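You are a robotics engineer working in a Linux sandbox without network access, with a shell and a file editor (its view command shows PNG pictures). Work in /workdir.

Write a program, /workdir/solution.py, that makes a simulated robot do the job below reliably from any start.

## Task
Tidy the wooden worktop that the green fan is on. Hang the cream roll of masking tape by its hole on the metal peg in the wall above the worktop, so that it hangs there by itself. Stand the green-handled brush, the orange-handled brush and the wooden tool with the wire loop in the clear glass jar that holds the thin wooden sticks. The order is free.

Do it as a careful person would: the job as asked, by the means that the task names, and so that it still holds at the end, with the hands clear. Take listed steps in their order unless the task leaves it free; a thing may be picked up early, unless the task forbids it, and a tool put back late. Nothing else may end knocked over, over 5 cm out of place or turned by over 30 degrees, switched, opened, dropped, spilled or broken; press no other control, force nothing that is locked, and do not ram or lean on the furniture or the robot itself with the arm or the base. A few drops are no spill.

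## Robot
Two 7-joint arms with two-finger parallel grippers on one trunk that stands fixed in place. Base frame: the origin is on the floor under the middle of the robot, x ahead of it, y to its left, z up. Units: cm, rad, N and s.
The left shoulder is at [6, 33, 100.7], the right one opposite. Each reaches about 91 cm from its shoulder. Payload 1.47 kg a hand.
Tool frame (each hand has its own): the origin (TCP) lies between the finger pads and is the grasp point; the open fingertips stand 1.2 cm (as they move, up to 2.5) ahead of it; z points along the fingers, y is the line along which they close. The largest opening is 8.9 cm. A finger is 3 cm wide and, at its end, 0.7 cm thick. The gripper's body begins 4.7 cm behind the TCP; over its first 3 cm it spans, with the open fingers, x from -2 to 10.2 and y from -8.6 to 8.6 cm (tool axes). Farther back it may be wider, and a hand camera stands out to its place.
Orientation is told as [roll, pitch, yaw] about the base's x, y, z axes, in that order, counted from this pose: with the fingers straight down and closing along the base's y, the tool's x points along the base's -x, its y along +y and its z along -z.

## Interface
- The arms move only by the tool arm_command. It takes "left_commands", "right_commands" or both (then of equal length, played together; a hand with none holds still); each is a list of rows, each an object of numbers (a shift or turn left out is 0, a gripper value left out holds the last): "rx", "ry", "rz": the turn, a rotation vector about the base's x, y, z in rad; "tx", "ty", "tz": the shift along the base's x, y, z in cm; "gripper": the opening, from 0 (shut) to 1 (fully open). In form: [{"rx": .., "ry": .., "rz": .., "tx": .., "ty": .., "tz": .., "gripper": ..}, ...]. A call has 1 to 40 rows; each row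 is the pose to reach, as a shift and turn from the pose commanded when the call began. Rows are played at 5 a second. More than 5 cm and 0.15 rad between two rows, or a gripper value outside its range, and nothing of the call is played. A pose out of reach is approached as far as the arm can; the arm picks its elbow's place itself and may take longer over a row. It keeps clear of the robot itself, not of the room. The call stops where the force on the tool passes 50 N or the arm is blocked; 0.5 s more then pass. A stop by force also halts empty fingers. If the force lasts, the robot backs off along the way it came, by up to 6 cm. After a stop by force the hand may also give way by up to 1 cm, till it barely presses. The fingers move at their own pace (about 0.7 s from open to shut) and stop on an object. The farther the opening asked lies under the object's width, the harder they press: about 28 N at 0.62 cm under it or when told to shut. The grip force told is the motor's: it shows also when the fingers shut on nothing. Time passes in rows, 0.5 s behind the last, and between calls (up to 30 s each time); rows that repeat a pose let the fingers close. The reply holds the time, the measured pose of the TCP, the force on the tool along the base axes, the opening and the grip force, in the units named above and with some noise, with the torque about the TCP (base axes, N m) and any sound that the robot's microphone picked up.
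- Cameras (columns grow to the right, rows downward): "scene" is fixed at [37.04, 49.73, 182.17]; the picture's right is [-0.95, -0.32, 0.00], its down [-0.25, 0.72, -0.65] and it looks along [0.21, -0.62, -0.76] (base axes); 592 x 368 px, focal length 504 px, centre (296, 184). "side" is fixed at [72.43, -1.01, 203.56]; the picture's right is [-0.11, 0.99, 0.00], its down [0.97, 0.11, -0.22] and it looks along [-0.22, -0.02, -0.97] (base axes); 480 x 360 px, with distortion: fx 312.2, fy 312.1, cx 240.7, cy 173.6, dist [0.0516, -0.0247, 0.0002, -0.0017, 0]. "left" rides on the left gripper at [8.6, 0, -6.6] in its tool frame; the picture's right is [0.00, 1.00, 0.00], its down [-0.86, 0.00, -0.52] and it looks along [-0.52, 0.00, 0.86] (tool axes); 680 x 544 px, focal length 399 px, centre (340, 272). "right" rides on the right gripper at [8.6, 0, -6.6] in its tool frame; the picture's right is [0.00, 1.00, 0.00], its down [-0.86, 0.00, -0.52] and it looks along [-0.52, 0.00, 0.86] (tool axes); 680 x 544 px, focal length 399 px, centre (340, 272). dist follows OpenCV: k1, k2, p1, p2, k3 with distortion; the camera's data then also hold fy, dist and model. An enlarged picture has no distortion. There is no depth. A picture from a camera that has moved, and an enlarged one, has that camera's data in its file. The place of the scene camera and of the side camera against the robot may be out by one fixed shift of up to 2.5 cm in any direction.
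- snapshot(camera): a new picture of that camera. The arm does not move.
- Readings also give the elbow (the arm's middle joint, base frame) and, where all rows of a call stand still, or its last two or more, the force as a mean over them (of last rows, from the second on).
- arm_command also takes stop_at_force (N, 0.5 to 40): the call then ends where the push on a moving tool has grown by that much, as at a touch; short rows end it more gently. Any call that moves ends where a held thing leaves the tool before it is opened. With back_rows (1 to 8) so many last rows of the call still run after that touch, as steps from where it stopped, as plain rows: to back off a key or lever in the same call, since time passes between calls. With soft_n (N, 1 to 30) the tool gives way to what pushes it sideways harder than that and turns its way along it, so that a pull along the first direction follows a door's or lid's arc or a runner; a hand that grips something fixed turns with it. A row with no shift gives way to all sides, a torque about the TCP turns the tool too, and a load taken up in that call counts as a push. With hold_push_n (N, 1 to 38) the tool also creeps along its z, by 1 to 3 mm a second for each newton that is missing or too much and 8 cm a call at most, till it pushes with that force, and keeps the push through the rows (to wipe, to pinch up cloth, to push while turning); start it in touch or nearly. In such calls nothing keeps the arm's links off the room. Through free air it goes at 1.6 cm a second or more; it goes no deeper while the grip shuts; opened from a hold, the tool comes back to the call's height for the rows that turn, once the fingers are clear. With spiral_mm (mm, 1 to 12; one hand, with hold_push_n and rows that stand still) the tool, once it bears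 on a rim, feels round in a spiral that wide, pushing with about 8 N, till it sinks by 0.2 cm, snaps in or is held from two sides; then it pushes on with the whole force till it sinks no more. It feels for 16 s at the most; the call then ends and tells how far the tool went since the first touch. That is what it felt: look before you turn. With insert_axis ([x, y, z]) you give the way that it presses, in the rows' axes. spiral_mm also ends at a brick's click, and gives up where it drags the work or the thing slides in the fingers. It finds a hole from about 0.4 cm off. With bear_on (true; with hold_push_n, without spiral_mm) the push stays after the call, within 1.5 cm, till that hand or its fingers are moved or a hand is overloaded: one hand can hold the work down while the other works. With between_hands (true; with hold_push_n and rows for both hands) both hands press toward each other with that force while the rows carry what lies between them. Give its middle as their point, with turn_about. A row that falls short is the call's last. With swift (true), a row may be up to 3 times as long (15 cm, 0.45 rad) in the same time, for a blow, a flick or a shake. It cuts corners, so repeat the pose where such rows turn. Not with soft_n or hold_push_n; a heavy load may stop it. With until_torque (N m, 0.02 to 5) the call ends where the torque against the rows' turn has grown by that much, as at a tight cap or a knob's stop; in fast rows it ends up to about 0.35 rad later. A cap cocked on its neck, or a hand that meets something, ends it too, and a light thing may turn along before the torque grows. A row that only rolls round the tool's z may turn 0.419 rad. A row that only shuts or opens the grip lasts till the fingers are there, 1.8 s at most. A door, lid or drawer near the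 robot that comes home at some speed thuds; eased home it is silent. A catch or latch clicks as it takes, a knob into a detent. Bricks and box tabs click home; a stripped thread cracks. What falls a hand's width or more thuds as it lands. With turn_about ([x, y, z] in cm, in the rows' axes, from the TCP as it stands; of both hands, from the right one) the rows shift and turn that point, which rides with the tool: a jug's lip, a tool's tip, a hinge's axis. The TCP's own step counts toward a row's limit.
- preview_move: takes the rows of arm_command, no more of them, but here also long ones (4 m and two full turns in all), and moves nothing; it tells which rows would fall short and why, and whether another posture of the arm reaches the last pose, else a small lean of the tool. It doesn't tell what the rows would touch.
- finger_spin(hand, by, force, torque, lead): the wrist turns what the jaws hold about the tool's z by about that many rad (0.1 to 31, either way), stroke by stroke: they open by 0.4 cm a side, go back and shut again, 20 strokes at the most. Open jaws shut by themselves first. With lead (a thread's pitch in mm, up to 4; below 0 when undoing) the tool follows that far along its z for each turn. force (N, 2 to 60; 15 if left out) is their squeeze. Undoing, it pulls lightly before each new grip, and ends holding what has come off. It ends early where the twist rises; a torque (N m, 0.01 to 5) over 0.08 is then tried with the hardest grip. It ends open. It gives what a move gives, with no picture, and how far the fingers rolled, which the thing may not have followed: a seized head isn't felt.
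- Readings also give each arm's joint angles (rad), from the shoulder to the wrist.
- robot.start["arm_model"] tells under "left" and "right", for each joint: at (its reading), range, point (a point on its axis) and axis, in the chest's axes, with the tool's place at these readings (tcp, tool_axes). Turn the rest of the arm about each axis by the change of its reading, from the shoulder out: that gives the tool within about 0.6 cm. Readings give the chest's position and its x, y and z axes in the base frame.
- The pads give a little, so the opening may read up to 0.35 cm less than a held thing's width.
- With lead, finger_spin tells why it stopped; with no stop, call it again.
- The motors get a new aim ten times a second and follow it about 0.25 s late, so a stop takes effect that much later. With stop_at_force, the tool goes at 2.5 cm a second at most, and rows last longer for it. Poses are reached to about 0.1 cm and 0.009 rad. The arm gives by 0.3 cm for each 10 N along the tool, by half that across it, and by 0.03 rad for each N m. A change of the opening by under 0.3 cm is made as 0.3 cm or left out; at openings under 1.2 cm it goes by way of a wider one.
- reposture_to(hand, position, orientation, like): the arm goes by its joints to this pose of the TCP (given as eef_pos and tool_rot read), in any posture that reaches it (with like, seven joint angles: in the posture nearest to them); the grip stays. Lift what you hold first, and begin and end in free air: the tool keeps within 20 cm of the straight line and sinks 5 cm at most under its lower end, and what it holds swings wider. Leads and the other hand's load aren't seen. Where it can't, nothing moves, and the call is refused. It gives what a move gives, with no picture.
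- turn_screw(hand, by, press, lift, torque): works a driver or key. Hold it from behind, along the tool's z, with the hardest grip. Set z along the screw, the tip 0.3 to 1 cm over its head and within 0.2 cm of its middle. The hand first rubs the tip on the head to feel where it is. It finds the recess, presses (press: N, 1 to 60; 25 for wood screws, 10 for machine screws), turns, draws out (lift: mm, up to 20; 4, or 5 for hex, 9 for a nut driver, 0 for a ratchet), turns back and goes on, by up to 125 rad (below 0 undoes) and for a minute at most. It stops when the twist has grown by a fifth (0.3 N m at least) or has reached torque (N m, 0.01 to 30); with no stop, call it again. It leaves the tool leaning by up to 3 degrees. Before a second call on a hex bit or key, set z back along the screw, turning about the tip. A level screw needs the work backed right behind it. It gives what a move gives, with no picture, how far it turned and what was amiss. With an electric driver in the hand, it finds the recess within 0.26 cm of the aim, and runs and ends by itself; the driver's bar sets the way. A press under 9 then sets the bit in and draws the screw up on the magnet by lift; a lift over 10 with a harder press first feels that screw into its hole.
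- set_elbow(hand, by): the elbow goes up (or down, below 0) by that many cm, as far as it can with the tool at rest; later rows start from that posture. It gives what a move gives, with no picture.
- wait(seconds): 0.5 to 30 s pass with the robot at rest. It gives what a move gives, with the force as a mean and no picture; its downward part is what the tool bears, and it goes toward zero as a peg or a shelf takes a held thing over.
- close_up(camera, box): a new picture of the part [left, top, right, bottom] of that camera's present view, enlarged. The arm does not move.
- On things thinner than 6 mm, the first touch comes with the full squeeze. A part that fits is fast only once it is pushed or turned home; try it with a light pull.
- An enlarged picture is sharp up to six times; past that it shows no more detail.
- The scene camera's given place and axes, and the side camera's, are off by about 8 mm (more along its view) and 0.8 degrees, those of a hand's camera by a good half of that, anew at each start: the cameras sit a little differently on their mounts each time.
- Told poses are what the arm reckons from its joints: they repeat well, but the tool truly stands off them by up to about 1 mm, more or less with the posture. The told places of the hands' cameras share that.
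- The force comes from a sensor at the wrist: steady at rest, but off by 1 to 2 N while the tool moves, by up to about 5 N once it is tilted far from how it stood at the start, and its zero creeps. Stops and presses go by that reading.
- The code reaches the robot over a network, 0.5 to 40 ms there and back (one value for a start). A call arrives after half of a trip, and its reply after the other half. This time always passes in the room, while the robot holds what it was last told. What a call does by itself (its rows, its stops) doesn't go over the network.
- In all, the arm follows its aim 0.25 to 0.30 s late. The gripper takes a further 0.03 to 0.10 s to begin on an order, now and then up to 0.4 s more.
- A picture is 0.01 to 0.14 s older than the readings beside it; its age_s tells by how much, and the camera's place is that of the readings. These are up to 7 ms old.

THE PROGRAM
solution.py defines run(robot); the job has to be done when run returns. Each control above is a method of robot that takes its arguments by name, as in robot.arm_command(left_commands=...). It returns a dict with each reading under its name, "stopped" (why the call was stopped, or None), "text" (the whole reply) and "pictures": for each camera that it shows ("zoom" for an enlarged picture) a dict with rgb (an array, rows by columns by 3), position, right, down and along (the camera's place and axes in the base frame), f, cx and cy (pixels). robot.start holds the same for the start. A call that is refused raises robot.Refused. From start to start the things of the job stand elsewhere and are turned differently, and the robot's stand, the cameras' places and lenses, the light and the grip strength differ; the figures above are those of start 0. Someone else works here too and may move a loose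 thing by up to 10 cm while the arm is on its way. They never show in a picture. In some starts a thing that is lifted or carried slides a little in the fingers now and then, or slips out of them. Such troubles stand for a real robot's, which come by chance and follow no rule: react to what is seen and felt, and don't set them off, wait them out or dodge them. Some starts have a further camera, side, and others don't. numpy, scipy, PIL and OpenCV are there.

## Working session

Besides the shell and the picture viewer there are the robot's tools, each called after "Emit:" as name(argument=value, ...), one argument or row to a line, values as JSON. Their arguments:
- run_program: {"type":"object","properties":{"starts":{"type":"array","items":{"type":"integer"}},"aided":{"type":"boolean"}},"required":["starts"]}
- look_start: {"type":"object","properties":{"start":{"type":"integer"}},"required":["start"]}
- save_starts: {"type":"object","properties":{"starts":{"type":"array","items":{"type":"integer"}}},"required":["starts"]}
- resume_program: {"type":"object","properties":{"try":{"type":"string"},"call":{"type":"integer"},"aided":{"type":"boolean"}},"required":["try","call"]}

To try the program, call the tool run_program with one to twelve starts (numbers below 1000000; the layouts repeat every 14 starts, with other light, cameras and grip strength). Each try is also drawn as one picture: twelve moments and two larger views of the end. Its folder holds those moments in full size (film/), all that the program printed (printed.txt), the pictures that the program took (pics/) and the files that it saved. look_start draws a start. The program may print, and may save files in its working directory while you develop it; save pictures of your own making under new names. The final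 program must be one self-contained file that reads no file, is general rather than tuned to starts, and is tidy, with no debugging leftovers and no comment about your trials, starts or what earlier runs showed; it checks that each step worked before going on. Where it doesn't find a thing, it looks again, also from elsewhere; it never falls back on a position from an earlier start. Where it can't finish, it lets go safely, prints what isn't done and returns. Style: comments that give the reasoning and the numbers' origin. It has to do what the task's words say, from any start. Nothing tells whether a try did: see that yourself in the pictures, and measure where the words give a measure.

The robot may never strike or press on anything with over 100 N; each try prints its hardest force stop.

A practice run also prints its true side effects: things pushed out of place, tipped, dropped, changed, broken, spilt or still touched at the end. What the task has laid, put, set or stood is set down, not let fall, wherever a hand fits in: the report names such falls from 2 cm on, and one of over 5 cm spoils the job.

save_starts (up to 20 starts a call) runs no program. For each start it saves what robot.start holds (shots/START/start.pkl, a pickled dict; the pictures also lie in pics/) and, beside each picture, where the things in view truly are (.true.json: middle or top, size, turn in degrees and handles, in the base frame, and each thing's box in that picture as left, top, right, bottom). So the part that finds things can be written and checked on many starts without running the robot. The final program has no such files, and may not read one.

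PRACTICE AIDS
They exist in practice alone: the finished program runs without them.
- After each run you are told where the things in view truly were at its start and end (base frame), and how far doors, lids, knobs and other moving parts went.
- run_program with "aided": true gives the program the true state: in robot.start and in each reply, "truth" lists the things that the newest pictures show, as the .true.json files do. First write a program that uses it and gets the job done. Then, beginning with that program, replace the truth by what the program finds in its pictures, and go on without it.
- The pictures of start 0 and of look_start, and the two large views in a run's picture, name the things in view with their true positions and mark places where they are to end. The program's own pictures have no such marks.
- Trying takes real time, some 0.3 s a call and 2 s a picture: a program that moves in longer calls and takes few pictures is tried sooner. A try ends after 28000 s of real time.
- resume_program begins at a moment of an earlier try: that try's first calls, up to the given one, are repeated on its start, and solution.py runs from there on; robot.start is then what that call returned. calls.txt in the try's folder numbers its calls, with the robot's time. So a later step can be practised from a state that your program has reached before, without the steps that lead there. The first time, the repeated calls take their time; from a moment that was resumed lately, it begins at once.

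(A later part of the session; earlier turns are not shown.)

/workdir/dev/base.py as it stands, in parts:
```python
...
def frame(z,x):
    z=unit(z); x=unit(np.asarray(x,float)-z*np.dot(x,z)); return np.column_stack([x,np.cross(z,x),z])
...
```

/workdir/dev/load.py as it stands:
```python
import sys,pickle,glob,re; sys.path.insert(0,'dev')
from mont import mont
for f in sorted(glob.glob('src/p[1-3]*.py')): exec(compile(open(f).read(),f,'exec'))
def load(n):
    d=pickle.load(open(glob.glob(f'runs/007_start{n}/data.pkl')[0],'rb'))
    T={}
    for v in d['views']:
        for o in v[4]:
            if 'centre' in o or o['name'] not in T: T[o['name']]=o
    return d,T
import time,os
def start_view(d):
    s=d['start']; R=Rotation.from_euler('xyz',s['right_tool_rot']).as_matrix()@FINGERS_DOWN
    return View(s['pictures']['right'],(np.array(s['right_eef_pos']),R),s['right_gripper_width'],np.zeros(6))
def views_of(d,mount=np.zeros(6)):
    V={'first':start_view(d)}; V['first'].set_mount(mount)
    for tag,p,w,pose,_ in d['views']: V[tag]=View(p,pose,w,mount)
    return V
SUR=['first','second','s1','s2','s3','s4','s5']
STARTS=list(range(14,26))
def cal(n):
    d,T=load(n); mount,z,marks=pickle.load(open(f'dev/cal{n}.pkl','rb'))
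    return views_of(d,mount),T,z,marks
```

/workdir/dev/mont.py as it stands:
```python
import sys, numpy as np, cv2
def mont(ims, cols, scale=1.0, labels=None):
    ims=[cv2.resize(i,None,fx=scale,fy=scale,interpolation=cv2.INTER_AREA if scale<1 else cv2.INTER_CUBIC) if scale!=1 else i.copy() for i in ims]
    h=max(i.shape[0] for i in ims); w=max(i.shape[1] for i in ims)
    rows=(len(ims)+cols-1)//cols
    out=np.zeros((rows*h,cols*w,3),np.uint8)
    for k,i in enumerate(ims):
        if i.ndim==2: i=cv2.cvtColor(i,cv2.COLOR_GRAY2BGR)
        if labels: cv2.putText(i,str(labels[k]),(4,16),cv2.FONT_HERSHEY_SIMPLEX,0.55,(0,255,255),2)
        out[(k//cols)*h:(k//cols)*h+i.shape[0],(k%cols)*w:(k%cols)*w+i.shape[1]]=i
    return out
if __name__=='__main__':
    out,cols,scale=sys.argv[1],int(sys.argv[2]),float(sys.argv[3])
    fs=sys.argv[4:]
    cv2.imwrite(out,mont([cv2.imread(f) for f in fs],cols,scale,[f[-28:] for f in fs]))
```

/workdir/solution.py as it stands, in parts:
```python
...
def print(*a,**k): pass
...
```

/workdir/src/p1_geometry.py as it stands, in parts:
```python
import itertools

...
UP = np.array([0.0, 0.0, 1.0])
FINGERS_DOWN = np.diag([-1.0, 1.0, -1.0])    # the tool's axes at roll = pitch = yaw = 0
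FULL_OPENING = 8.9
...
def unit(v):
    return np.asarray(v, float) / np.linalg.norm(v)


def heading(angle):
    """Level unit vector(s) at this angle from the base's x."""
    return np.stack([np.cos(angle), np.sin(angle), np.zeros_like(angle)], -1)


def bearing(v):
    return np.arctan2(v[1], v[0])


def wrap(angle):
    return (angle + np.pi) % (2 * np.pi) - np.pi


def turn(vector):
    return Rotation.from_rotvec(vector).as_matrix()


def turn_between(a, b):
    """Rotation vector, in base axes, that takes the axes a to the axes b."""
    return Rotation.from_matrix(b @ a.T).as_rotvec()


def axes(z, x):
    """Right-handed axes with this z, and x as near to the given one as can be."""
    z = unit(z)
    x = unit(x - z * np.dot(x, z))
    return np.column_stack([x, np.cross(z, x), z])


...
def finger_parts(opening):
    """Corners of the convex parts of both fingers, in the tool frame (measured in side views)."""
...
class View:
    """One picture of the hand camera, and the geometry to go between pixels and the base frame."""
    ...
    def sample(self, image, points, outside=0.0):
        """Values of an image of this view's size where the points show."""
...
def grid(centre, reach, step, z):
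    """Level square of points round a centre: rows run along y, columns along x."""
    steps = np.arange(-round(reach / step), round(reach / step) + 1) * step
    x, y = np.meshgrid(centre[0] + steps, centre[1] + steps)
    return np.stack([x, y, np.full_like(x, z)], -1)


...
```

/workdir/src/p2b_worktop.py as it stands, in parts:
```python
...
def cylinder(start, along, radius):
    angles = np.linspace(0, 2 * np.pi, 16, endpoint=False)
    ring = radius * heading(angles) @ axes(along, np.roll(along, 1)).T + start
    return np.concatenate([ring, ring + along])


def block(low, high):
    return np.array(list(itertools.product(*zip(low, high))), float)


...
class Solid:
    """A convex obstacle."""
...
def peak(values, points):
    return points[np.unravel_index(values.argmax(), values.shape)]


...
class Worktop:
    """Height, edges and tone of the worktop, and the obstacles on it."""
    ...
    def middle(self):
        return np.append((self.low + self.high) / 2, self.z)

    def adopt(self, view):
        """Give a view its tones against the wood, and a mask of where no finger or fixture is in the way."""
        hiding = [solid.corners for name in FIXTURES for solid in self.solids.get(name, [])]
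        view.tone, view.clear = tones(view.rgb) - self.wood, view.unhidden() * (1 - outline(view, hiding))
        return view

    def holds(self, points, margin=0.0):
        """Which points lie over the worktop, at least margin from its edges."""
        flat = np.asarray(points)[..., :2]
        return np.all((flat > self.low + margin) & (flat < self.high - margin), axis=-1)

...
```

View /workdir/dev/m1.png

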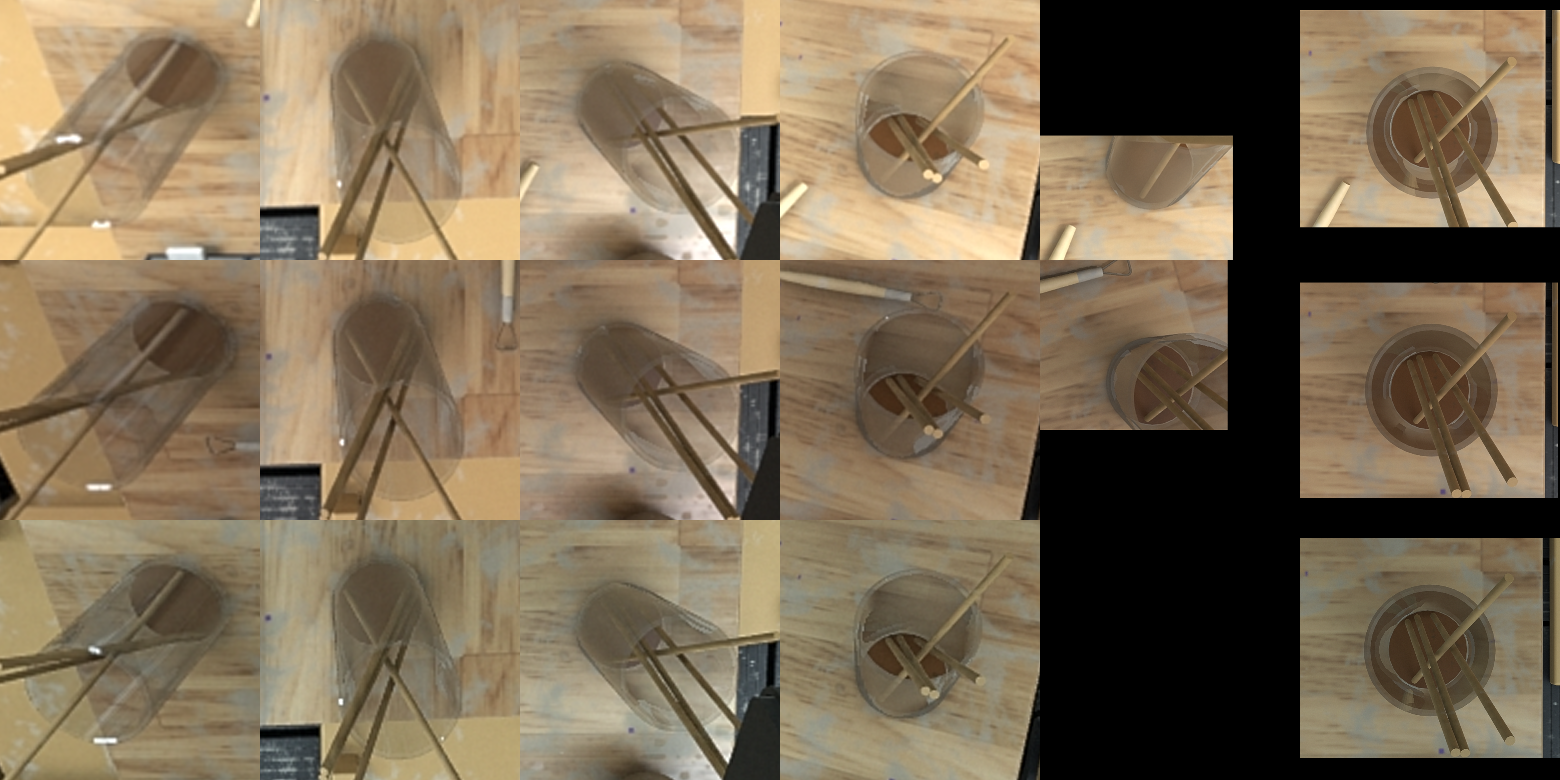

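```bash
cd /workdir && cat > src/p2d_round.py <<'E'


# ---------------------------------------------------------------------------
# Round things: the jar, the roll of tape and the plate of the peg.
# ---------------------------------------------------------------------------

JAR_RADIUS, JAR_HEIGHT, JAR_FLOOR = 3.1, 10.5, 0.5
ROLL_OUTER, ROLL_INNER, ROLL_WIDTH = 4.85, 4.2, 1.9
PEG_RADIUS, PLATE_RADIUS, PLATE_THICKNESS = 0.45, 2.2, 0.35
# The circles that show each thing, as (height along its axis, radius).
JAR_CIRCLES = ((JAR_FLOOR, 2.7), (JAR_HEIGHT, JAR_RADIUS))
ROLL_CIRCLES = ((ROLL_WIDTH, ROLL_INNER), (ROLL_WIDTH, ROLL_OUTER))
PLATE_CIRCLES = ((PLATE_THICKNESS, PLATE_RADIUS),)
WALL_AXES = axes((-1, 0, 0), (0, -1, 0))     # z points out of the wall, at the robot


def circle_scores(views, circles, centre, frame, reach, step):
    """Places for a thing's foot in the plane of frame's x and y, and for each the share of its
    circles along which the views show an edge that runs with the circle."""
    margin = round(max(radius for _, radius in circles) / step) + 3
    offsets = grid((0, 0), margin * step, step, 0)
    distance, twice = np.linalg.norm(offsets, axis=-1), 2 * np.arctan2(offsets[..., 1], offsets[..., 0])
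    plane = centre + grid((0, 0), reach + margin * step, step, 0) @ frame.T
    scores = 0
    for height, radius in circles:
        field, seen = np.zeros(plane.shape[:2] + (2,), np.float32), 0
        for view in views:
            sheet = view.sample(np.dstack([view.tone, view.clear]), plane + height * frame[:, 2])
            smooth = cv2.GaussianBlur(sheet[..., :3], (0, 0), 1.0)
            gx, gy = (cv2.Sobel(smooth, cv2.CV_32F, *order) / 2 for order in ((1, 0), (0, 1)))
            clear = cv2.erode(sheet[..., 3], np.ones((5, 5))) > 0.99
            # Doubled gradient angles ignore an edge's sign; a step of 0.12 in tone counts half.
            strength = np.sum(gx ** 2 + gy ** 2, -1) + 0.12 ** 2
            field += np.dstack([np.sum(gx ** 2 - gy ** 2, -1), np.sum(2 * gx * gy, -1)]) * (clear / strength)[..., None]
            seen = seen + clear
        ring = np.exp(-0.5 * ((distance - radius) / step) ** 2)
        for part, phase in enumerate((np.cos(twice), np.sin(twice))):
            scores = scores + cv2.filter2D(field[..., part] / np.maximum(seen, 1), -1, ring * phase / ring.sum())
    inner = (slice(margin, -margin),) * 2
    return plane[inner], scores[inner] / len(circles)


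def find_round(views, circles, centre, frame, reach, allowed=None):
    """Best foot for a round thing within reach of centre, and its score: first coarsely, then finely."""
    places, scores = circle_scores(views, circles, centre, frame, reach, 0.15)
    if allowed:
        scores = scores * allowed(places)
    places, fine = circle_scores(views, circles, peak(scores, places), frame, 0.4, 0.05)
    return peak(fine, places), float(scores.max())
E
cat > dev/t.py <<'E'
exec(open('dev/load.py').read())
I=np.eye(3)
for n in STARTS:
    V,T,z,marks=cal(n); vs=[V[t] for t in SUR]; t0=time.time()
    W=Worktop(vs,z,marks); jar=np.array(T['stick jar']['centre']); jar[2]=87; tape=np.array(T['masking tape roll']['centre']); tape[2]=87
    peg=jar+[34.7,46,40.5]
    for v in V.values(): W.adopt(v)
    out=[]
    def go(vs,C,c,F,reach,true,al=None):
        p,s=find_round(vs,C,c,F,reach,al)
        P,S=circle_scores(vs,C,c,F,reach,0.15)
        if al: S=S*al(P)
        far=np.linalg.norm(P-true,axis=-1)>3.5
        e=(p-true)@F
        out.append('%.2f %.2f s%.2f(%.2f)'%(e[0],e[1],s,(S*far).max()))
    al=lambda p:W.holds(p,1)
    go(vs,JAR_CIRCLES,W.middle,I,32,jar,al); go([V['jar']],JAR_CIRCLES,np.r_[jar[:2],z],I,10,jar,al)
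    go(vs,ROLL_CIRCLES,W.middle,I,32,tape,al); go([V['tape']],ROLL_CIRCLES,np.r_[tape[:2],z],I,10,tape,al)
    wc=np.array([W.high[0],W.middle[1],z+45])
    go([V['w1'],V['w2']],PLATE_CIRCLES,wc,WALL_AXES,38,peg); go([V['p1'],V['p2']],PLATE_CIRCLES,np.r_[W.high[0],peg[1:]],WALL_AXES,5,peg)
    print(n,round(time.time()-t0),' | '.join(out))
E
python dev/t.py
```

```text
14 3 -0.04 -0.05 s0.35(0.24) | 0.00 -0.05 s0.58(0.18) | -0.09 -0.05 s0.88(0.25) | 0.00 -0.05 s0.87(0.14) | 0.35 0.17 s0.39(0.27) | 0.05 -0.75 s0.33(0.13)
15 3 0.08 0.19 s0.33(0.21) | 0.05 0.15 s0.55(0.16) | 0.03 0.19 s0.87(0.26) | 0.00 0.15 s0.86(0.14) | 0.01 -0.51 s0.44(0.27) | 0.05 -0.70 s0.34(0.14)
16 3 -0.02 -0.03 s0.36(0.21) | -0.10 -0.05 s0.56(0.19) | -0.07 -0.03 s0.86(0.25) | -0.05 -0.05 s0.86(0.15) | 0.28 -0.55 s0.41(0.27) | 0.20 -0.65 s0.33(0.14)
17 3 0.00 -0.07 s0.34(0.23) | -0.05 -0.10 s0.58(0.17) | 0.00 -0.12 s0.88(0.26) | 0.00 -0.10 s0.88(0.15) | -0.08 0.02 s0.44(0.28) | 0.10 -0.70 s0.35(0.13)
18 3 0.33 0.17 s0.35(0.21) | 0.20 0.00 s0.57(0.17) | 0.18 0.17 s0.87(0.26) | 0.15 0.05 s0.86(0.20) | 0.43 -0.44 s0.40(0.27) | 0.55 -0.40 s0.33(0.16)
19 3 0.09 0.01 s0.35(0.24) | 0.00 0.00 s0.57(0.19) | -0.01 0.06 s0.88(0.25) | 0.00 0.05 s0.87(0.18) | -0.06 -0.59 s0.46(0.26) | 0.00 -0.80 s0.35(0.15)
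20 3 0.14 -0.06 s0.34(0.20) | 0.05 -0.05 s0.56(0.18) | 0.09 -0.06 s0.86(0.26) | 0.10 -0.05 s0.86(0.16) | 0.16 -0.55 s0.41(0.26) | 0.25 -0.80 s0.34(0.14)
21 3 -0.02 -0.02 s0.34(0.22) | -0.05 -0.05 s0.57(0.18) | -0.02 -0.02 s0.87(0.26) | 0.00 -0.05 s0.87(0.16) | 0.62 0.21 s0.37(0.28) | 0.30 -0.55 s0.32(0.15)
22 3 -0.00 0.09 s0.35(0.22) | 0.05 0.10 s0.56(0.19) | -0.05 0.09 s0.87(0.26) | 0.05 0.05 s0.86(0.13) | 0.11 -0.62 s0.42(0.28) | 0.05 -0.75 s0.32(0.14)
23 3 -0.05 -0.02 s0.36(0.22) | 0.00 0.00 s0.59(0.18) | -0.10 -0.02 s0.88(0.25) | -0.05 0.00 s0.88(0.15) | 0.12 0.09 s0.43(0.28) | 0.15 -0.75 s0.35(0.14)
24 3 0.15 0.10 s0.35(0.25) | 0.05 -0.05 s0.57(0.18) | 0.10 0.05 s0.87(0.25) | 0.05 0.00 s0.87(0.15) | 0.75 -0.63 s0.38(0.27) | 0.40 0.25 s0.30(0.15)
25 3 -0.15 0.23 s0.38(0.22) | -0.05 0.15 s0.56(0.17) | -0.20 0.18 s0.87(0.25) | -0.15 0.15 s0.87(0.15) | 0.42 -0.66 s0.41(0.28) | 0.00 -0.60 s0.33(0.13)
```

```bash
cd /workdir && cat > dev/t.py <<'E'
exec(open('dev/load.py').read())
ims=[]
for n in (17,):
    V,T,z,marks=cal(n); jar=np.array(T['stick jar']['centre']); jar[2]=87; peg=jar+[34.7,46,40.5]
    for t,F,c in (('p1',WALL_AXES,peg-[0.35,0,0]),('p2',WALL_AXES,peg-[0.35,0,0]),('p1',axes((0,-1,0),(1,0,0)),peg-[3,0,0])):
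        P=c+grid((0,0),5,0.02,0)@F.T; im=V[t].sample(V[t].rgb,P)[::-1,:,::-1].astype(np.uint8).copy()
        for k in range(0,501,50): im[k,:]=(im[k,:]*0.7+[0,0,70]); im[:,k]=(im[:,k]*0.7+[0,0,70])
        ims.append(im)
cv2.imwrite('dev/m1.png',mont(ims,3,1))
E
python dev/t.py
```

```text
(no output)
```

View /workdir/dev/m1.png

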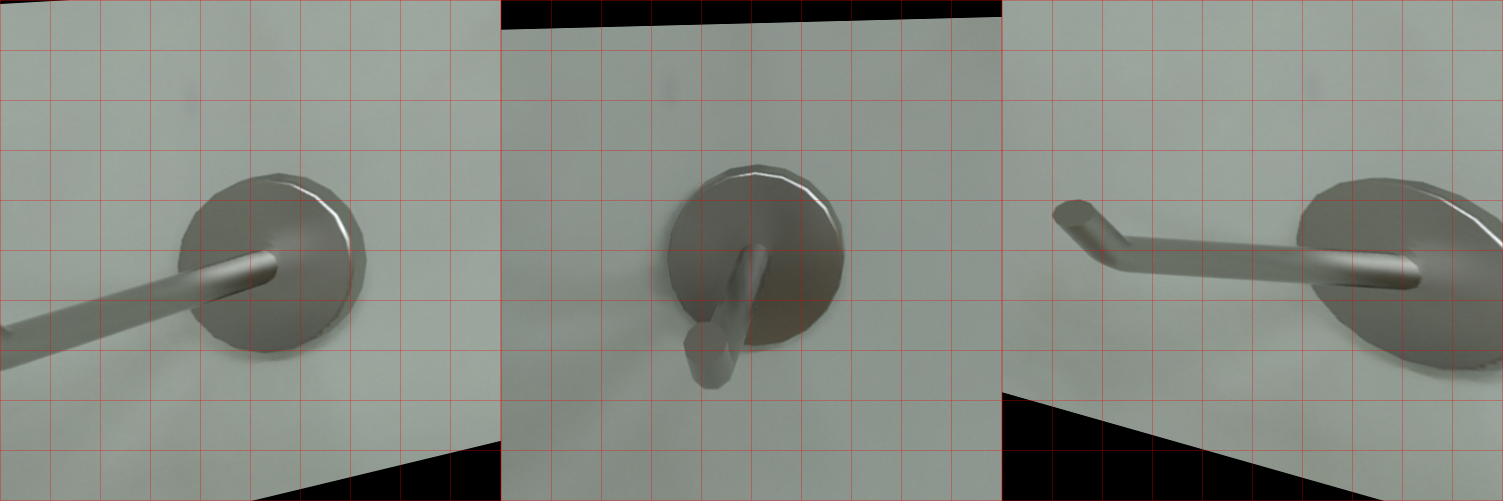

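```bash
cd /workdir && sed -i 's/^PEG_RADIUS, PLATE_RADIUS, PLATE_THICKNESS = .*/PEG_RADIUS, PEG_LENGTH, PLATE_RADIUS, PLATE_THICKNESS = 0.35, 7.2, 1.8, 0.3/; s/^PLATE_CIRCLES = .*/PLATE_CIRCLES = ((PLATE_THICKNESS \/ 2, PLATE_RADIUS),)/' src/p2d_round.py && cat > dev/t.py <<'E'
exec(open('dev/load.py').read())
I=np.eye(3)
for n in STARTS[::2]:
    V,T,z,marks=cal(n); vs=[V[t] for t in SUR]; t0=time.time()
    W=Worktop(vs,z,marks); jar=np.array(T['stick jar']['centre']); jar[2]=87
    peg=jar+[34.7,46,40.5]
    for v in V.values(): W.adopt(v)
    wc=np.array([W.high[0],W.middle[1],z+45])
    P,S=circle_scores([V['w1'],V['w2']],PLATE_CIRCLES,wc,WALL_AXES,38,0.15); far=np.linalg.norm(P-peg,axis=-1)>3.5
    fits=[find_round([V['p1'],V['p2']],PLATE_CIRCLES,peak(S,P)+[dx,0,0],WALL_AXES,2) for dx in np.arange(-1,1.6,0.2)]
    p,s=max(fits,key=lambda f:f[1])
    print(n,'%.2f (%.2f)'%(S.max(),(S*far).max()),(p-peg).round(2),round(s,2))
d,T=load(17)
import pprint; pprint.pprint(d['start']['arm_model']['right'],width=170,compact=True)
print([k for k in d['start']])
E
python dev/t.py
```

```text
14 0.61 (0.23) [ 0.31  0.05 -0.43] 0.76
16 0.67 (0.23) [ 0.55  0.12 -0.6 ] 0.76
18 0.64 (0.23) [ 0.13 -0.23 -0.09] 0.75
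20 0.69 (0.24) [ 0.44 -0.11 -0.45] 0.78
22 0.64 (0.24) [ 0.5   0.14 -0.47] 0.78
24 0.65 (0.24) [ 0.53 -0.   -0.48] 0.75
{'at': [0.8046, -0.20612, -0.10105, 1.04022, -0.0288, 2.3061, -2.45655],
 'axis': [[0.0, 0.0, 1.0], [-0.7205, 0.6934, 0.0], [-0.1419, -0.1474, 0.9788], [-0.6483, 0.7611, 0.0207], [0.5734, 0.4703, 0.6708], [-0.6336, 0.7736, -0.0007],
          [0.0004, -0.0006, -1.0]],
 'point': [[6.0, -33.0, 0.0], [6.0, -33.0, 0.0], [1.84, -37.32, 28.68], [5.77, -34.0, 29.75], [21.53, -21.36, 58.47], [21.53, -21.36, 58.47], [27.41, -16.55, 48.77]],
 'range': [[-3.05433, 3.05433], [-2.02458, 2.05949], [-3.05433, 3.05433], [-0.05236, 3.15905], [-3.05433, 3.05433], [-1.65806, 3.10669], [-3.05433, 3.05433]],
 'slides': [False, False, False, False, False, False, False],
 'tcp': [27.42, -16.56, 33.79],
 'tool_axes': [[-1.0, -0.0012, -0.0004], [-0.0012, 1.0, -0.0006], [0.0004, -0.0006, -1.0]]}
['stopped', 'text', 'clock', 'left_eef_pos', 'left_tool_rot', 'left_wrist_force', 'left_ft_torque', 'left_gripper_width', 'left_gripper_force', 'left_joint angles', 'left_elbow', 'right_eef_pos', 'right_tool_rot', 'right_wrist_force', 'right_ft_torque', 'right_gripper_width', 'right_gripper_force', 'right_joint angles', 'right_elbow', 'chest position', 'chest axes', 'truth', 'pictures', 'arm_model']
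```

```bash
cd /workdir && cat > src/p3_hand.py <<'E'


# ---------------------------------------------------------------------------
# The right arm: its shape, its reach, and moves that keep clear of the obstacles.
# ---------------------------------------------------------------------------

SHOULDER = np.array([6.0, -33.0, 100.7])
# From the arm model: the wrist joint lies 24.7 behind the TCP and 7.6 to the side, 64.9 at most from the shoulder.
WRIST_BACK, WRIST_ASIDE, STRETCH = 24.7, 7.6, 64.9
PAD_HALF_WIDTH = 1.5
HAND_PARTS = [
    block((-2.0, -5.1, -15), (2.9, 5.1, -4.7)), cylinder((0, 0, -8), (0, 0, -8), 3.9),      # body and flange
    block((-6.0, -1.7, -11.7), (-3.0, 1.7, -8)),                                            # cable box
    block((7.2, -1.4, -9.2), (10.2, 1.4, -5.8)), block((2.9, -1.0, -13), (8.5, 1.0, -8.5)),     # camera and stalk
]


class Trouble(Exception):
    """A step did not work; the message says what was seen or felt."""


def hand_axes(yaw, pitch=0.0, roll=0.0):
    """Tool axes with the camera on the side that yaw points to; pitch swings the fingers from down to that side."""
    return Rotation.from_euler("ZXY", (yaw, roll, -pitch)).as_matrix() @ np.diag([1.0, -1.0, -1.0])


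def hand_angles(pose):
    """Yaw, pitch and roll as above, but with yaw counted from the arm's own direction. The last joint
    ends just short of half a turn either way from there, so a move must not pass through half a turn."""
    yaw, roll, pitch = Rotation.from_matrix(pose[1] @ np.diag([1.0, -1.0, -1.0])).as_euler("ZXY")
    return np.array([wrap(yaw - bearing(pose[0] - SHOULDER)), -pitch, roll])


def between(start, goal, stride=3.0):
    """Poses along the straight way, about stride cm and 0.035 rad per cm of stride apart."""
    first, last = hand_angles(start), hand_angles(goal)
    swing = np.linalg.norm(last - first) + abs(bearing(goal[0] - SHOULDER) - bearing(start[0] - SHOULDER))
    count = int(max(np.linalg.norm(goal[0] - start[0]), swing / 0.035) / stride) + 1
    poses = []
    for share in np.arange(1, count + 1) / count:
        position, (yaw, pitch, roll) = start[0] + share * (goal[0] - start[0]), first + share * (last - first)
        poses.append((position, hand_axes(yaw + bearing(position - SHOULDER), pitch, roll)))
    return poses


def shifted(pose, shift):
    return pose[0] + shift, pose[1]


def wrist(pose):
    behind = pose[0] - WRIST_BACK * pose[1][:, 2]
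    return behind + WRIST_ASIDE * axes(pose[1][:, 2], SHOULDER - behind)[:, 0]


def reachable(pose, spare=0.8):
    """Neither stretched out nor folded up (under 20 cm), and short of the last joint's end."""
    return 20 < np.linalg.norm(wrist(pose) - SHOULDER) < STRETCH - spare and abs(hand_angles(pose)[0]) < 2.85


@functools.lru_cache
def hand_points(opening):
    """Points about 0.7 cm apart on the edges and diagonals of the hand's parts, in the tool frame."""
    points = np.concatenate([np.linspace(a, b, int(np.linalg.norm(b - a) / 0.7) + 2)
                             for part in finger_parts(opening) + HAND_PARTS
                             for a, b in part[ConvexHull(part).simplices[:, [[0, 1], [1, 2], [2, 0]]].reshape(-1, 2)]])
    return points[np.unique(np.round(points / 0.6), axis=0, return_index=True)[1]]


def clearance(pose, opening, solids, load=()):
    """Least distance of hand, load (points in the tool frame), wrist and forearm from the solids."""
    points = pose[0] + np.vstack([hand_points(round(opening, 1)), *load]) @ pose[1].T
    # Wrist and forearm are 5.5 cm balls; the forearm is taken at its lowest, straight toward the shoulder.
    joint = wrist(pose)
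    balls = np.vstack([pose[0] - np.outer((19, 24.7), pose[1][:, 2]),
                       joint + np.outer((0, 6, 12), unit(SHOULDER - joint))])
    return min((min(solid.clearance(points), solid.clearance(balls) - 5.5) for solid in solids), default=np.inf)


def route(start, goal, opening, solids, load=()):
    """The shortest of a few ways from start to goal that stay in reach and clear of the solids: straight
    out of any tight place, across with 1.2 cm to spare, and straight in. None if there is none."""
    def clear(poses, least):
        return all(reachable(p, 0.3) and clearance(p, opening, solids, load) > least for p in poses)

    def ways_out(pose):
        room = clearance(pose, opening, solids, load)
        inward = unit((SHOULDER - pose[0]) * (1, 1, 0))
        ways = [(0, pose)]
        for direction in (UP, -pose[1][:, 2], unit(UP + 0.5 * inward), unit(UP + 2 * inward)):
            last = pose
            for length in (3, 6, 10, 15, 20, 26):
                out = shifted(pose, length * direction)
                if not clear(between(last, out, 1.5), min(room, 1.2) - 0.15):
                    break
                ways.append((length, last := out))
        return [(length, p) for length, p in ways if clearance(p, opening, solids, load) > 1.2]

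    pairs = sorted(itertools.product(ways_out(start), ways_out(goal)), key=lambda pair: pair[0][0] + pair[1][0])
    for (_, out), (_, back_in) in pairs:
        across = between(out, back_in)
        if clear(across[len(across) // 2::4] + across, 1.2):     # the middle first: it fails soonest
            return between(start, out, 2.0) + across + between(back_in, goal, 2.0)
    return None


class Hand:
    """The right hand and its camera."""

    def __init__(self, robot):
        self.robot, self.reading, self.mount = robot, robot.start, np.zeros(6)

    @property
    def pose(self):
        tool = Rotation.from_euler("xyz", self.reading["right_tool_rot"]).as_matrix() @ FINGERS_DOWN
        return np.array(self.reading["right_eef_pos"], float), tool

    @property
    def opening(self):
        return self.reading["right_gripper_width"]

    def rows(self, poses):
        position, tool = self.pose
        return [dict(zip(("tx", "ty", "tz", "rx", "ry", "rz"), map(float, (*p - position, *turn_between(tool, t)))))
                for p, t in poses]

    def play(self, poses, **options):
        """Pass through the poses and settle at the last. Returns why the robot stopped early, or None."""
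        poses = poses + poses[-1:] * 2
        for first in range(0, len(poses), 24):      # 24 rows turn by less than half a turn
            self.reading = self.robot.arm_command(right_commands=self.rows(poses[first:first + 24]), **options)
            if self.reading["stopped"]:
                return self.reading["stopped"]
        position, tool = self.pose
        if np.linalg.norm(position - poses[-1][0]) > 0.6 or np.linalg.norm(turn_between(tool, poses[-1][1])) > 0.05:
            raise Trouble("the arm fell short of its pose")
        return None

    def follow(self, poses):
        stopped = self.play(poses)
        if stopped:
            raise Trouble(stopped)

    def go(self, goal, stride=2.0):
        self.follow(between(self.pose, goal, stride))

    def feel(self, goal, force, stride=0.15):
        """Creep toward the goal; True if something was touched on the way. force is above the sensor's 2 N drift."""
        return self.play(between(self.pose, goal, stride), stop_at_force=force) is not None

    def can_follow(self, poses):
        sparse = poses[::-1][::max(3, len(poses) // 30)][::-1]
        return not any("fall short" in key for key in self.robot.preview_move(right_commands=self.rows(sparse)))

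    def grip(self, opening):
        self.reading = self.robot.arm_command(right_commands=[{"gripper": opening / FULL_OPENING}] * 4)

    def picture(self, zoom=None):
        """The hand camera's view, or its middle enlarged."""
        if zoom:
            size = np.array(self.robot.start["pictures"]["right"]["rgb"].shape[1::-1])
            box = np.concatenate([size * (1 - 1 / zoom) / 2, size * (1 + 1 / zoom) / 2]).round().astype(int).tolist()
            picture = self.robot.close_up(camera="right", box=box)["pictures"]["zoom"]
        else:
            picture = self.robot.snapshot(camera="right")["pictures"]["right"]
        return View(picture, self.pose, self.opening, self.mount)
E
sed -i 's/^import itertools/import functools\nimport itertools/' src/p1_geometry.py
cat > dev/t.py <<'E'
exec(open('dev/load.py').read())
print(len(hand_points(2.6)))
# synthetic scenes from truth
import json
def truth(n):
    T={}
    for f in glob.glob(f'shots/{n}/**/*.true.json',recursive=True):
        J=json.load(open(f)); J=J if isinstance(J,list) else J.get('things',J)
        for o in J:
            if 'centre' in o: T[o['name']]=o
    return T
NM={'wire loop tool':('wire loop tool',0),'green brush':('worn green brush',180),'orange brush':('worn orange brush',180)}
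def pinch_pose(point,yaw,pitch,roll=0):
    R=hand_axes(yaw,pitch,roll); K=np.array([-1.5*np.sign(pitch),0,2.55]); return point-R@K,R
for n in range(14):
    T=truth(n); jar=np.array(T['stick jar']['centre']); jar[2]=87
    S=[]
    for k,o in (('fan',(18.2,36,0)),('drawers',(21.6,4.45,0)),('timer',(-12.8,-2.1,0))):
        S+=[Solid(p+jar+o) for p in FIXTURES[k][1]+FIXTURES[k][2]]
    S+=[Solid(cylinder(jar,(0,0,10.5),3.1)),Solid(np.vstack([cylinder(jar+[0,0,h],(0,0,0.01),r) for h,r in((10.5,3.1),(14.3,4.9),(16.6,3))]))]
    S+=[Solid(block(jar+(-40,-60,0),jar+(60,-11,25))),Solid(block(jar+(30.5,-60,0),jar+(60,90,20)))]
    out=[]
    for tool in TOOLS:
        nm,off=NM[tool.name]; d=heading(np.radians(T[nm]['yaw']+off)); foot=np.array(T[nm]['centre'])-d*tool.length/2; foot[2]=87.08
        f=[]
        for a in (35,45,55,60):
            p=pinch_pose(foot+d*tool.pinch,bearing(-d),np.radians(a)); f.append('%.1f'%min(9,clearance(p,2.4,S)) if reachable(p) and reachable(shifted(p,3.5*UP)) else 'x')
        best=(-9,)
        if max([float(x) for x in f if x!='x']+[0])<1:
            for s,flip,a,yo in itertools.product(np.arange(1.5,tool.pinch+0.1,1.0),(0,np.pi),(-30,-15,0,15,30,45),(-20,0,20)):
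                p=pinch_pose(foot+d*s,bearing(-d)+flip+np.radians(yo),np.radians(a))
                if reachable(p): best=max(best,(round(min(2,clearance(p,2.0+abs(yo)/20,S)),2),-abs(yo),-abs(a),float(s),round(flip),a))
        out.append(' '.join(f)+(' '+str(tuple(map(float,best))) if best[0]>-9 else ''))
    print(n,' | '.join(out))
E
python dev/t.py
```

```text
1462Traceback (most recent call last):
  File "/workdir/dev/t.py", line 16, in <module>
    T=truth(n); jar=np.array(T['stick jar']['centre']); jar[2]=87
                             ~^^^^^^^^^^^^^
KeyError: 'stick jar'
```

```bash
cd /workdir && python - <<'E'
s=open('dev/t.py').read()
s=s.replace("if 'centre' in o: T[o['name']]=o","if 'centre' in o or o['name'] not in T: T[o['name']]=o")
s=s.replace("jar=np.array(T['stick jar']['centre'])","jar=np.array(T['stick jar'].get('centre',T['stick jar'].get('top')))")
open('dev/t.py','w').write(s)
E
time python dev/t.py
```

```text
1462
0 x x x x (2.0, 0.0, 0.0, 8.5, 3.0, 0.0) | x x x x (2.0, 0.0, 0.0, 12.5, 3.0, 0.0) | 5.7 3.4 1.5 0.6
1 0.0 0.1 0.4 0.6 (0.63, -20.0, -45.0, 8.5, 0.0, 45.0) | -2.7 -5.8 -7.7 -6.5 (2.0, 0.0, 0.0, 12.5, 3.0, 0.0) | x x x x (2.0, 0.0, 0.0, 12.5, 3.0, 0.0)
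2 2.5 x x x | 4.5 2.4 1.3 -0.3 | 9.0 9.0 9.0 8.8
3 -1.9 -2.3 -3.7 -5.4 (0.03, 0.0, -15.0, 4.5, 0.0, 15.0) | 4.3 0.5 x x | x x x x (2.0, 0.0, 0.0, 1.5, 3.0, 0.0)
4 -1.6 x x x (2.0, 0.0, -30.0, 2.5, 3.0, 30.0) | 2.9 -0.8 -4.0 -5.3 | -4.4 -6.3 x x (2.0, 0.0, 0.0, 12.5, 3.0, 0.0)
5 -7.1 -10.1 -13.6 -15.5 (1.3, -20.0, -45.0, 1.5, 3.0, 45.0) | 3.4 0.0 -1.9 -2.8 | 9.0 9.0 9.0 9.0
6 -2.9 -2.9 -2.8 -2.9 (1.82, -20.0, -30.0, 8.5, 0.0, -30.0) | 9.0 9.0 9.0 9.0 | -1.1 -0.1 -0.6 -1.7 (2.0, 0.0, 0.0, 11.5, 3.0, 0.0)
7 x x x x (2.0, 0.0, -45.0, 2.5, 3.0, 45.0) | -2.4 -2.3 -2.3 -2.1 (2.0, 0.0, 0.0, 12.5, 0.0, 0.0) | -1.6 -4.4 -7.0 -7.0 (2.0, 0.0, 0.0, 12.5, 3.0, 0.0)
8 0.1 -2.5 -3.6 -2.9 (2.0, 0.0, 0.0, 8.5, 3.0, 0.0) | x x x x (2.0, 0.0, 0.0, 12.5, 3.0, 0.0) | 9.0 6.5 2.7 0.4
9 -3.2 x x x (0.64, 0.0, 0.0, 8.5, 0.0, 0.0) | 4.4 0.6 -2.6 -4.0 | 4.9 4.8 0.5 -1.1
10 x x x x (2.0, 0.0, -15.0, 1.5, 0.0, -15.0) | 6.4 6.5 2.3 1.5 | 9.0 8.7 5.2 4.1
11 -3.5 -5.6 -4.6 -3.0 (2.0, 0.0, 0.0, 3.5, 0.0, 0.0) | x x x x (2.0, 0.0, 0.0, 12.5, 3.0, 0.0) | 9.0 6.1 3.0 1.7
12 1.3 2.4 2.8 2.8 | 9.0 9.0 9.0 9.0 | x x x x (2.0, 0.0, 0.0, 9.5, 3.0, 0.0)
13 1.7 x x x | 9.0 9.0 9.0 9.0 | 9.0 9.0 9.0 9.0
real	0m25.425s
user	0m18.205s
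sys	0m2.216s
```

```bash
cd /workdir && python - <<'E'
s=open('dev/t.py').read()
s=s[:s.index('for n in range(14)')]
s+='''
for n in (1,3,5,9):
    T=truth(n); jar=np.array(T['stick jar'].get('centre',T['stick jar'].get('top'))); jar[2]=87
    S=[]
    for k,o in (('drawers',(21.6,4.45,0)),):
        S+=[Solid(p+jar+o) for p in FIXTURES[k][1]+FIXTURES[k][2]]
    S+=[Solid(cylinder(jar,(0,0,10.5),3.1)),Solid(np.vstack([cylinder(jar+[0,0,h],(0,0,0.01),r) for h,r in((10.5,3.1),(14.3,4.9),(16.6,3))]))]
    S+=[Solid(block(jar+(-40,-60,0),jar+(60,-11,25)))]
    tool=TOOLS[0]
    nm,off=NM[tool.name]; d=heading(np.radians(T[nm]['yaw']+off)); foot=np.array(T[nm]['centre'])-d*tool.length/2; foot[2]=87.08
    res=[]
    for s,flip,a,yo,ro in itertools.product(np.arange(1.5,tool.pinch+0.1,1.0),(0,np.pi),(-45,-30,-15,0,15,30,45,60),(-40,-30,-20,-10,0,10,20,30,40),(-6,0,6)):
        p=pinch_pose(foot+d*s,bearing(-d)+flip+np.radians(yo),np.radians(a),np.radians(ro))
        op=1.9+ (3 if a==0 else 1)*np.sin(np.radians(abs(yo)))
        if reachable(p): res.append((round(clearance(p,op,S),2),yo,ro,a,s,round(flip)))
    res=np.array(res)
    for lim in ((0,0),(20,0),(30,0),(40,0),(0,6),(20,6),(30,6)):
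        r=res[(abs(res[:,1])<=lim[0])&(abs(res[:,2])<=lim[1])]; r=r[np.argsort(-r[:,0])][:3]
        print(n,lim,r.tolist())
'''
open('dev/t2.py','w').write(s)
E
time python dev/t2.py
```

```text
1462
1 (0, 0) [[0.66, 0.0, 0.0, 60.0, 8.5, 0.0], [0.61, 0.0, 0.0, 30.0, 7.5, 0.0], [0.61, 0.0, 0.0, -30.0, 7.5, 3.0]]
1 (20, 0) [[1.84, 10.0, 0.0, 60.0, 8.5, 0.0], [1.73, 20.0, 0.0, 60.0, 8.5, 0.0], [1.49, 10.0, 0.0, 60.0, 7.5, 0.0]]
1 (30, 0) [[1.84, 10.0, 0.0, 60.0, 8.5, 0.0], [1.73, 20.0, 0.0, 60.0, 8.5, 0.0], [1.49, 10.0, 0.0, 60.0, 7.5, 0.0]]
1 (40, 0) [[1.84, 10.0, 0.0, 60.0, 8.5, 0.0], [1.73, 20.0, 0.0, 60.0, 8.5, 0.0], [1.49, 10.0, 0.0, 60.0, 7.5, 0.0]]
1 (0, 6) [[1.22, 0.0, 6.0, 60.0, 8.5, 0.0], [0.92, 0.0, -6.0, -45.0, 6.5, 3.0], [0.88, 0.0, 6.0, 60.0, 7.5, 0.0]]
1 (20, 6) [[2.36, 10.0, 6.0, 60.0, 8.5, 0.0], [2.1, 20.0, -6.0, 60.0, 8.5, 0.0], [1.84, 10.0, 0.0, 60.0, 8.5, 0.0]]
1 (30, 6) [[2.36, 10.0, 6.0, 60.0, 8.5, 0.0], [2.1, 20.0, -6.0, 60.0, 8.5, 0.0], [1.84, 10.0, 0.0, 60.0, 8.5, 0.0]]
3 (0, 0) [[0.07, 0.0, 0.0, 15.0, 4.5, 0.0], [-0.08, 0.0, 0.0, 30.0, 2.5, 0.0], [-0.13, 0.0, 0.0, -15.0, 3.5, 3.0]]
3 (20, 0) [[0.07, 0.0, 0.0, 15.0, 4.5, 0.0], [0.03, -10.0, 0.0, 15.0, 3.5, 0.0], [0.02, -10.0, 0.0, 15.0, 4.5, 0.0]]
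3 (30, 0) [[0.47, 30.0, 0.0, 60.0, 3.5, 0.0], [0.31, 30.0, 0.0, 60.0, 2.5, 0.0], [0.28, 30.0, 0.0, 60.0, 4.5, 0.0]]
3 (40, 0) [[0.72, 40.0, 0.0, 60.0, 3.5, 0.0], [0.57, 40.0, 0.0, 60.0, 4.5, 0.0], [0.55, 40.0, 0.0, 45.0, 4.5, 0.0]]
3 (0, 6) [[0.34, 0.0, 6.0, 15.0, 5.5, 0.0], [0.19, 0.0, 6.0, 30.0, 2.5, 0.0], [0.07, 0.0, 0.0, 15.0, 4.5, 0.0]]
3 (20, 6) [[0.34, 0.0, 6.0, 15.0, 5.5, 0.0], [0.19, 0.0, 6.0, 30.0, 2.5, 0.0], [0.15, 10.0, -6.0, -15.0, 5.5, 3.0]]
3 (30, 6) [[0.88, 30.0, 6.0, 60.0, 3.5, 0.0], [0.57, 30.0, -6.0, -45.0, 5.5, 3.0], [0.56, 30.0, 6.0, 60.0, 4.5, 0.0]]
5 (0, 0) [[0.65, 0.0, 0.0, 60.0, 1.5, 3.0], [0.47, 0.0, 0.0, 15.0, 3.5, 3.0], [0.4, 0.0, 0.0, -15.0, 2.5, 0.0]]
5 (20, 0) [[2.15, 20.0, 0.0, 60.0, 1.5, 3.0], [2.02, 20.0, 0.0, 60.0, 2.5, 3.0], [1.5, 20.0, 0.0, -45.0, 1.5, 0.0]]
5 (30, 0) [[2.91, 30.0, 0.0, 60.0, 1.5, 3.0], [2.87, 30.0, 0.0, 60.0, 2.5, 3.0], [2.61, 30.0, 0.0, 60.0, 5.5, 3.0]]
5 (40, 0) [[3.04, 40.0, 0.0, 60.0, 3.5, 3.0], [3.04, 40.0, 0.0, 60.0, 1.5, 3.0], [3.04, 40.0, 0.0, 60.0, 2.5, 3.0]]
5 (0, 6) [[0.98, 0.0, -6.0, -15.0, 3.5, 0.0], [0.95, 0.0, -6.0, -30.0, 4.5, 0.0], [0.91, 0.0, 6.0, 60.0, 1.5, 3.0]]
5 (20, 6) [[2.54, 20.0, 6.0, 60.0, 1.5, 3.0], [2.21, 20.0, 6.0, 60.0, 2.5, 3.0], [2.15, 20.0, 0.0, 60.0, 1.5, 3.0]]
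5 (30, 6) [[3.14, 30.0, 6.0, 60.0, 3.5, 3.0], [3.14, 30.0, 6.0, 60.0, 2.5, 3.0], [3.14, 30.0, 6.0, 60.0, 1.5, 3.0]]
9 (0, 0) [[0.64, 0.0, 0.0, 0.0, 8.5, 0.0], [0.6, 0.0, 0.0, 15.0, 8.5, 3.0], [0.47, 0.0, 0.0, 15.0, 7.5, 3.0]]
9 (20, 0) [[0.79, 20.0, 0.0, -30.0, 1.5, 3.0], [0.78, -20.0, 0.0, 60.0, 8.5, 3.0], [0.64, 0.0, 0.0, 0.0, 8.5, 0.0]]
9 (30, 0) [[1.65, 30.0, 0.0, -30.0, 2.5, 3.0], [1.43, 30.0, 0.0, -30.0, 3.5, 3.0], [1.25, -30.0, 0.0, 60.0, 8.5, 3.0]]
9 (40, 0) [[2.18, -40.0, 0.0, 60.0, 8.5, 3.0], [2.12, -40.0, 0.0, 45.0, 8.5, 3.0], [2.12, -40.0, 0.0, -45.0, 8.5, 0.0]]
9 (0, 6) [[1.55, 0.0, 6.0, 0.0, 6.5, 0.0], [1.52, 0.0, 6.0, 0.0, 7.5, 0.0], [1.14, 0.0, 6.0, 15.0, 6.5, 0.0]]
9 (20, 6) [[1.55, 0.0, 6.0, 0.0, 6.5, 0.0], [1.52, 0.0, 6.0, 0.0, 7.5, 0.0], [1.23, -20.0, -6.0, 60.0, 8.5, 3.0]]
9 (30, 6) [[2.11, -30.0, -6.0, 45.0, 8.5, 3.0], [1.9, -30.0, -6.0, 30.0, 8.5, 3.0], [1.84, 30.0, -6.0, -30.0, 3.5, 3.0]]
real	0m18.221s
user	0m15.313s
sys	0m2.676s
```

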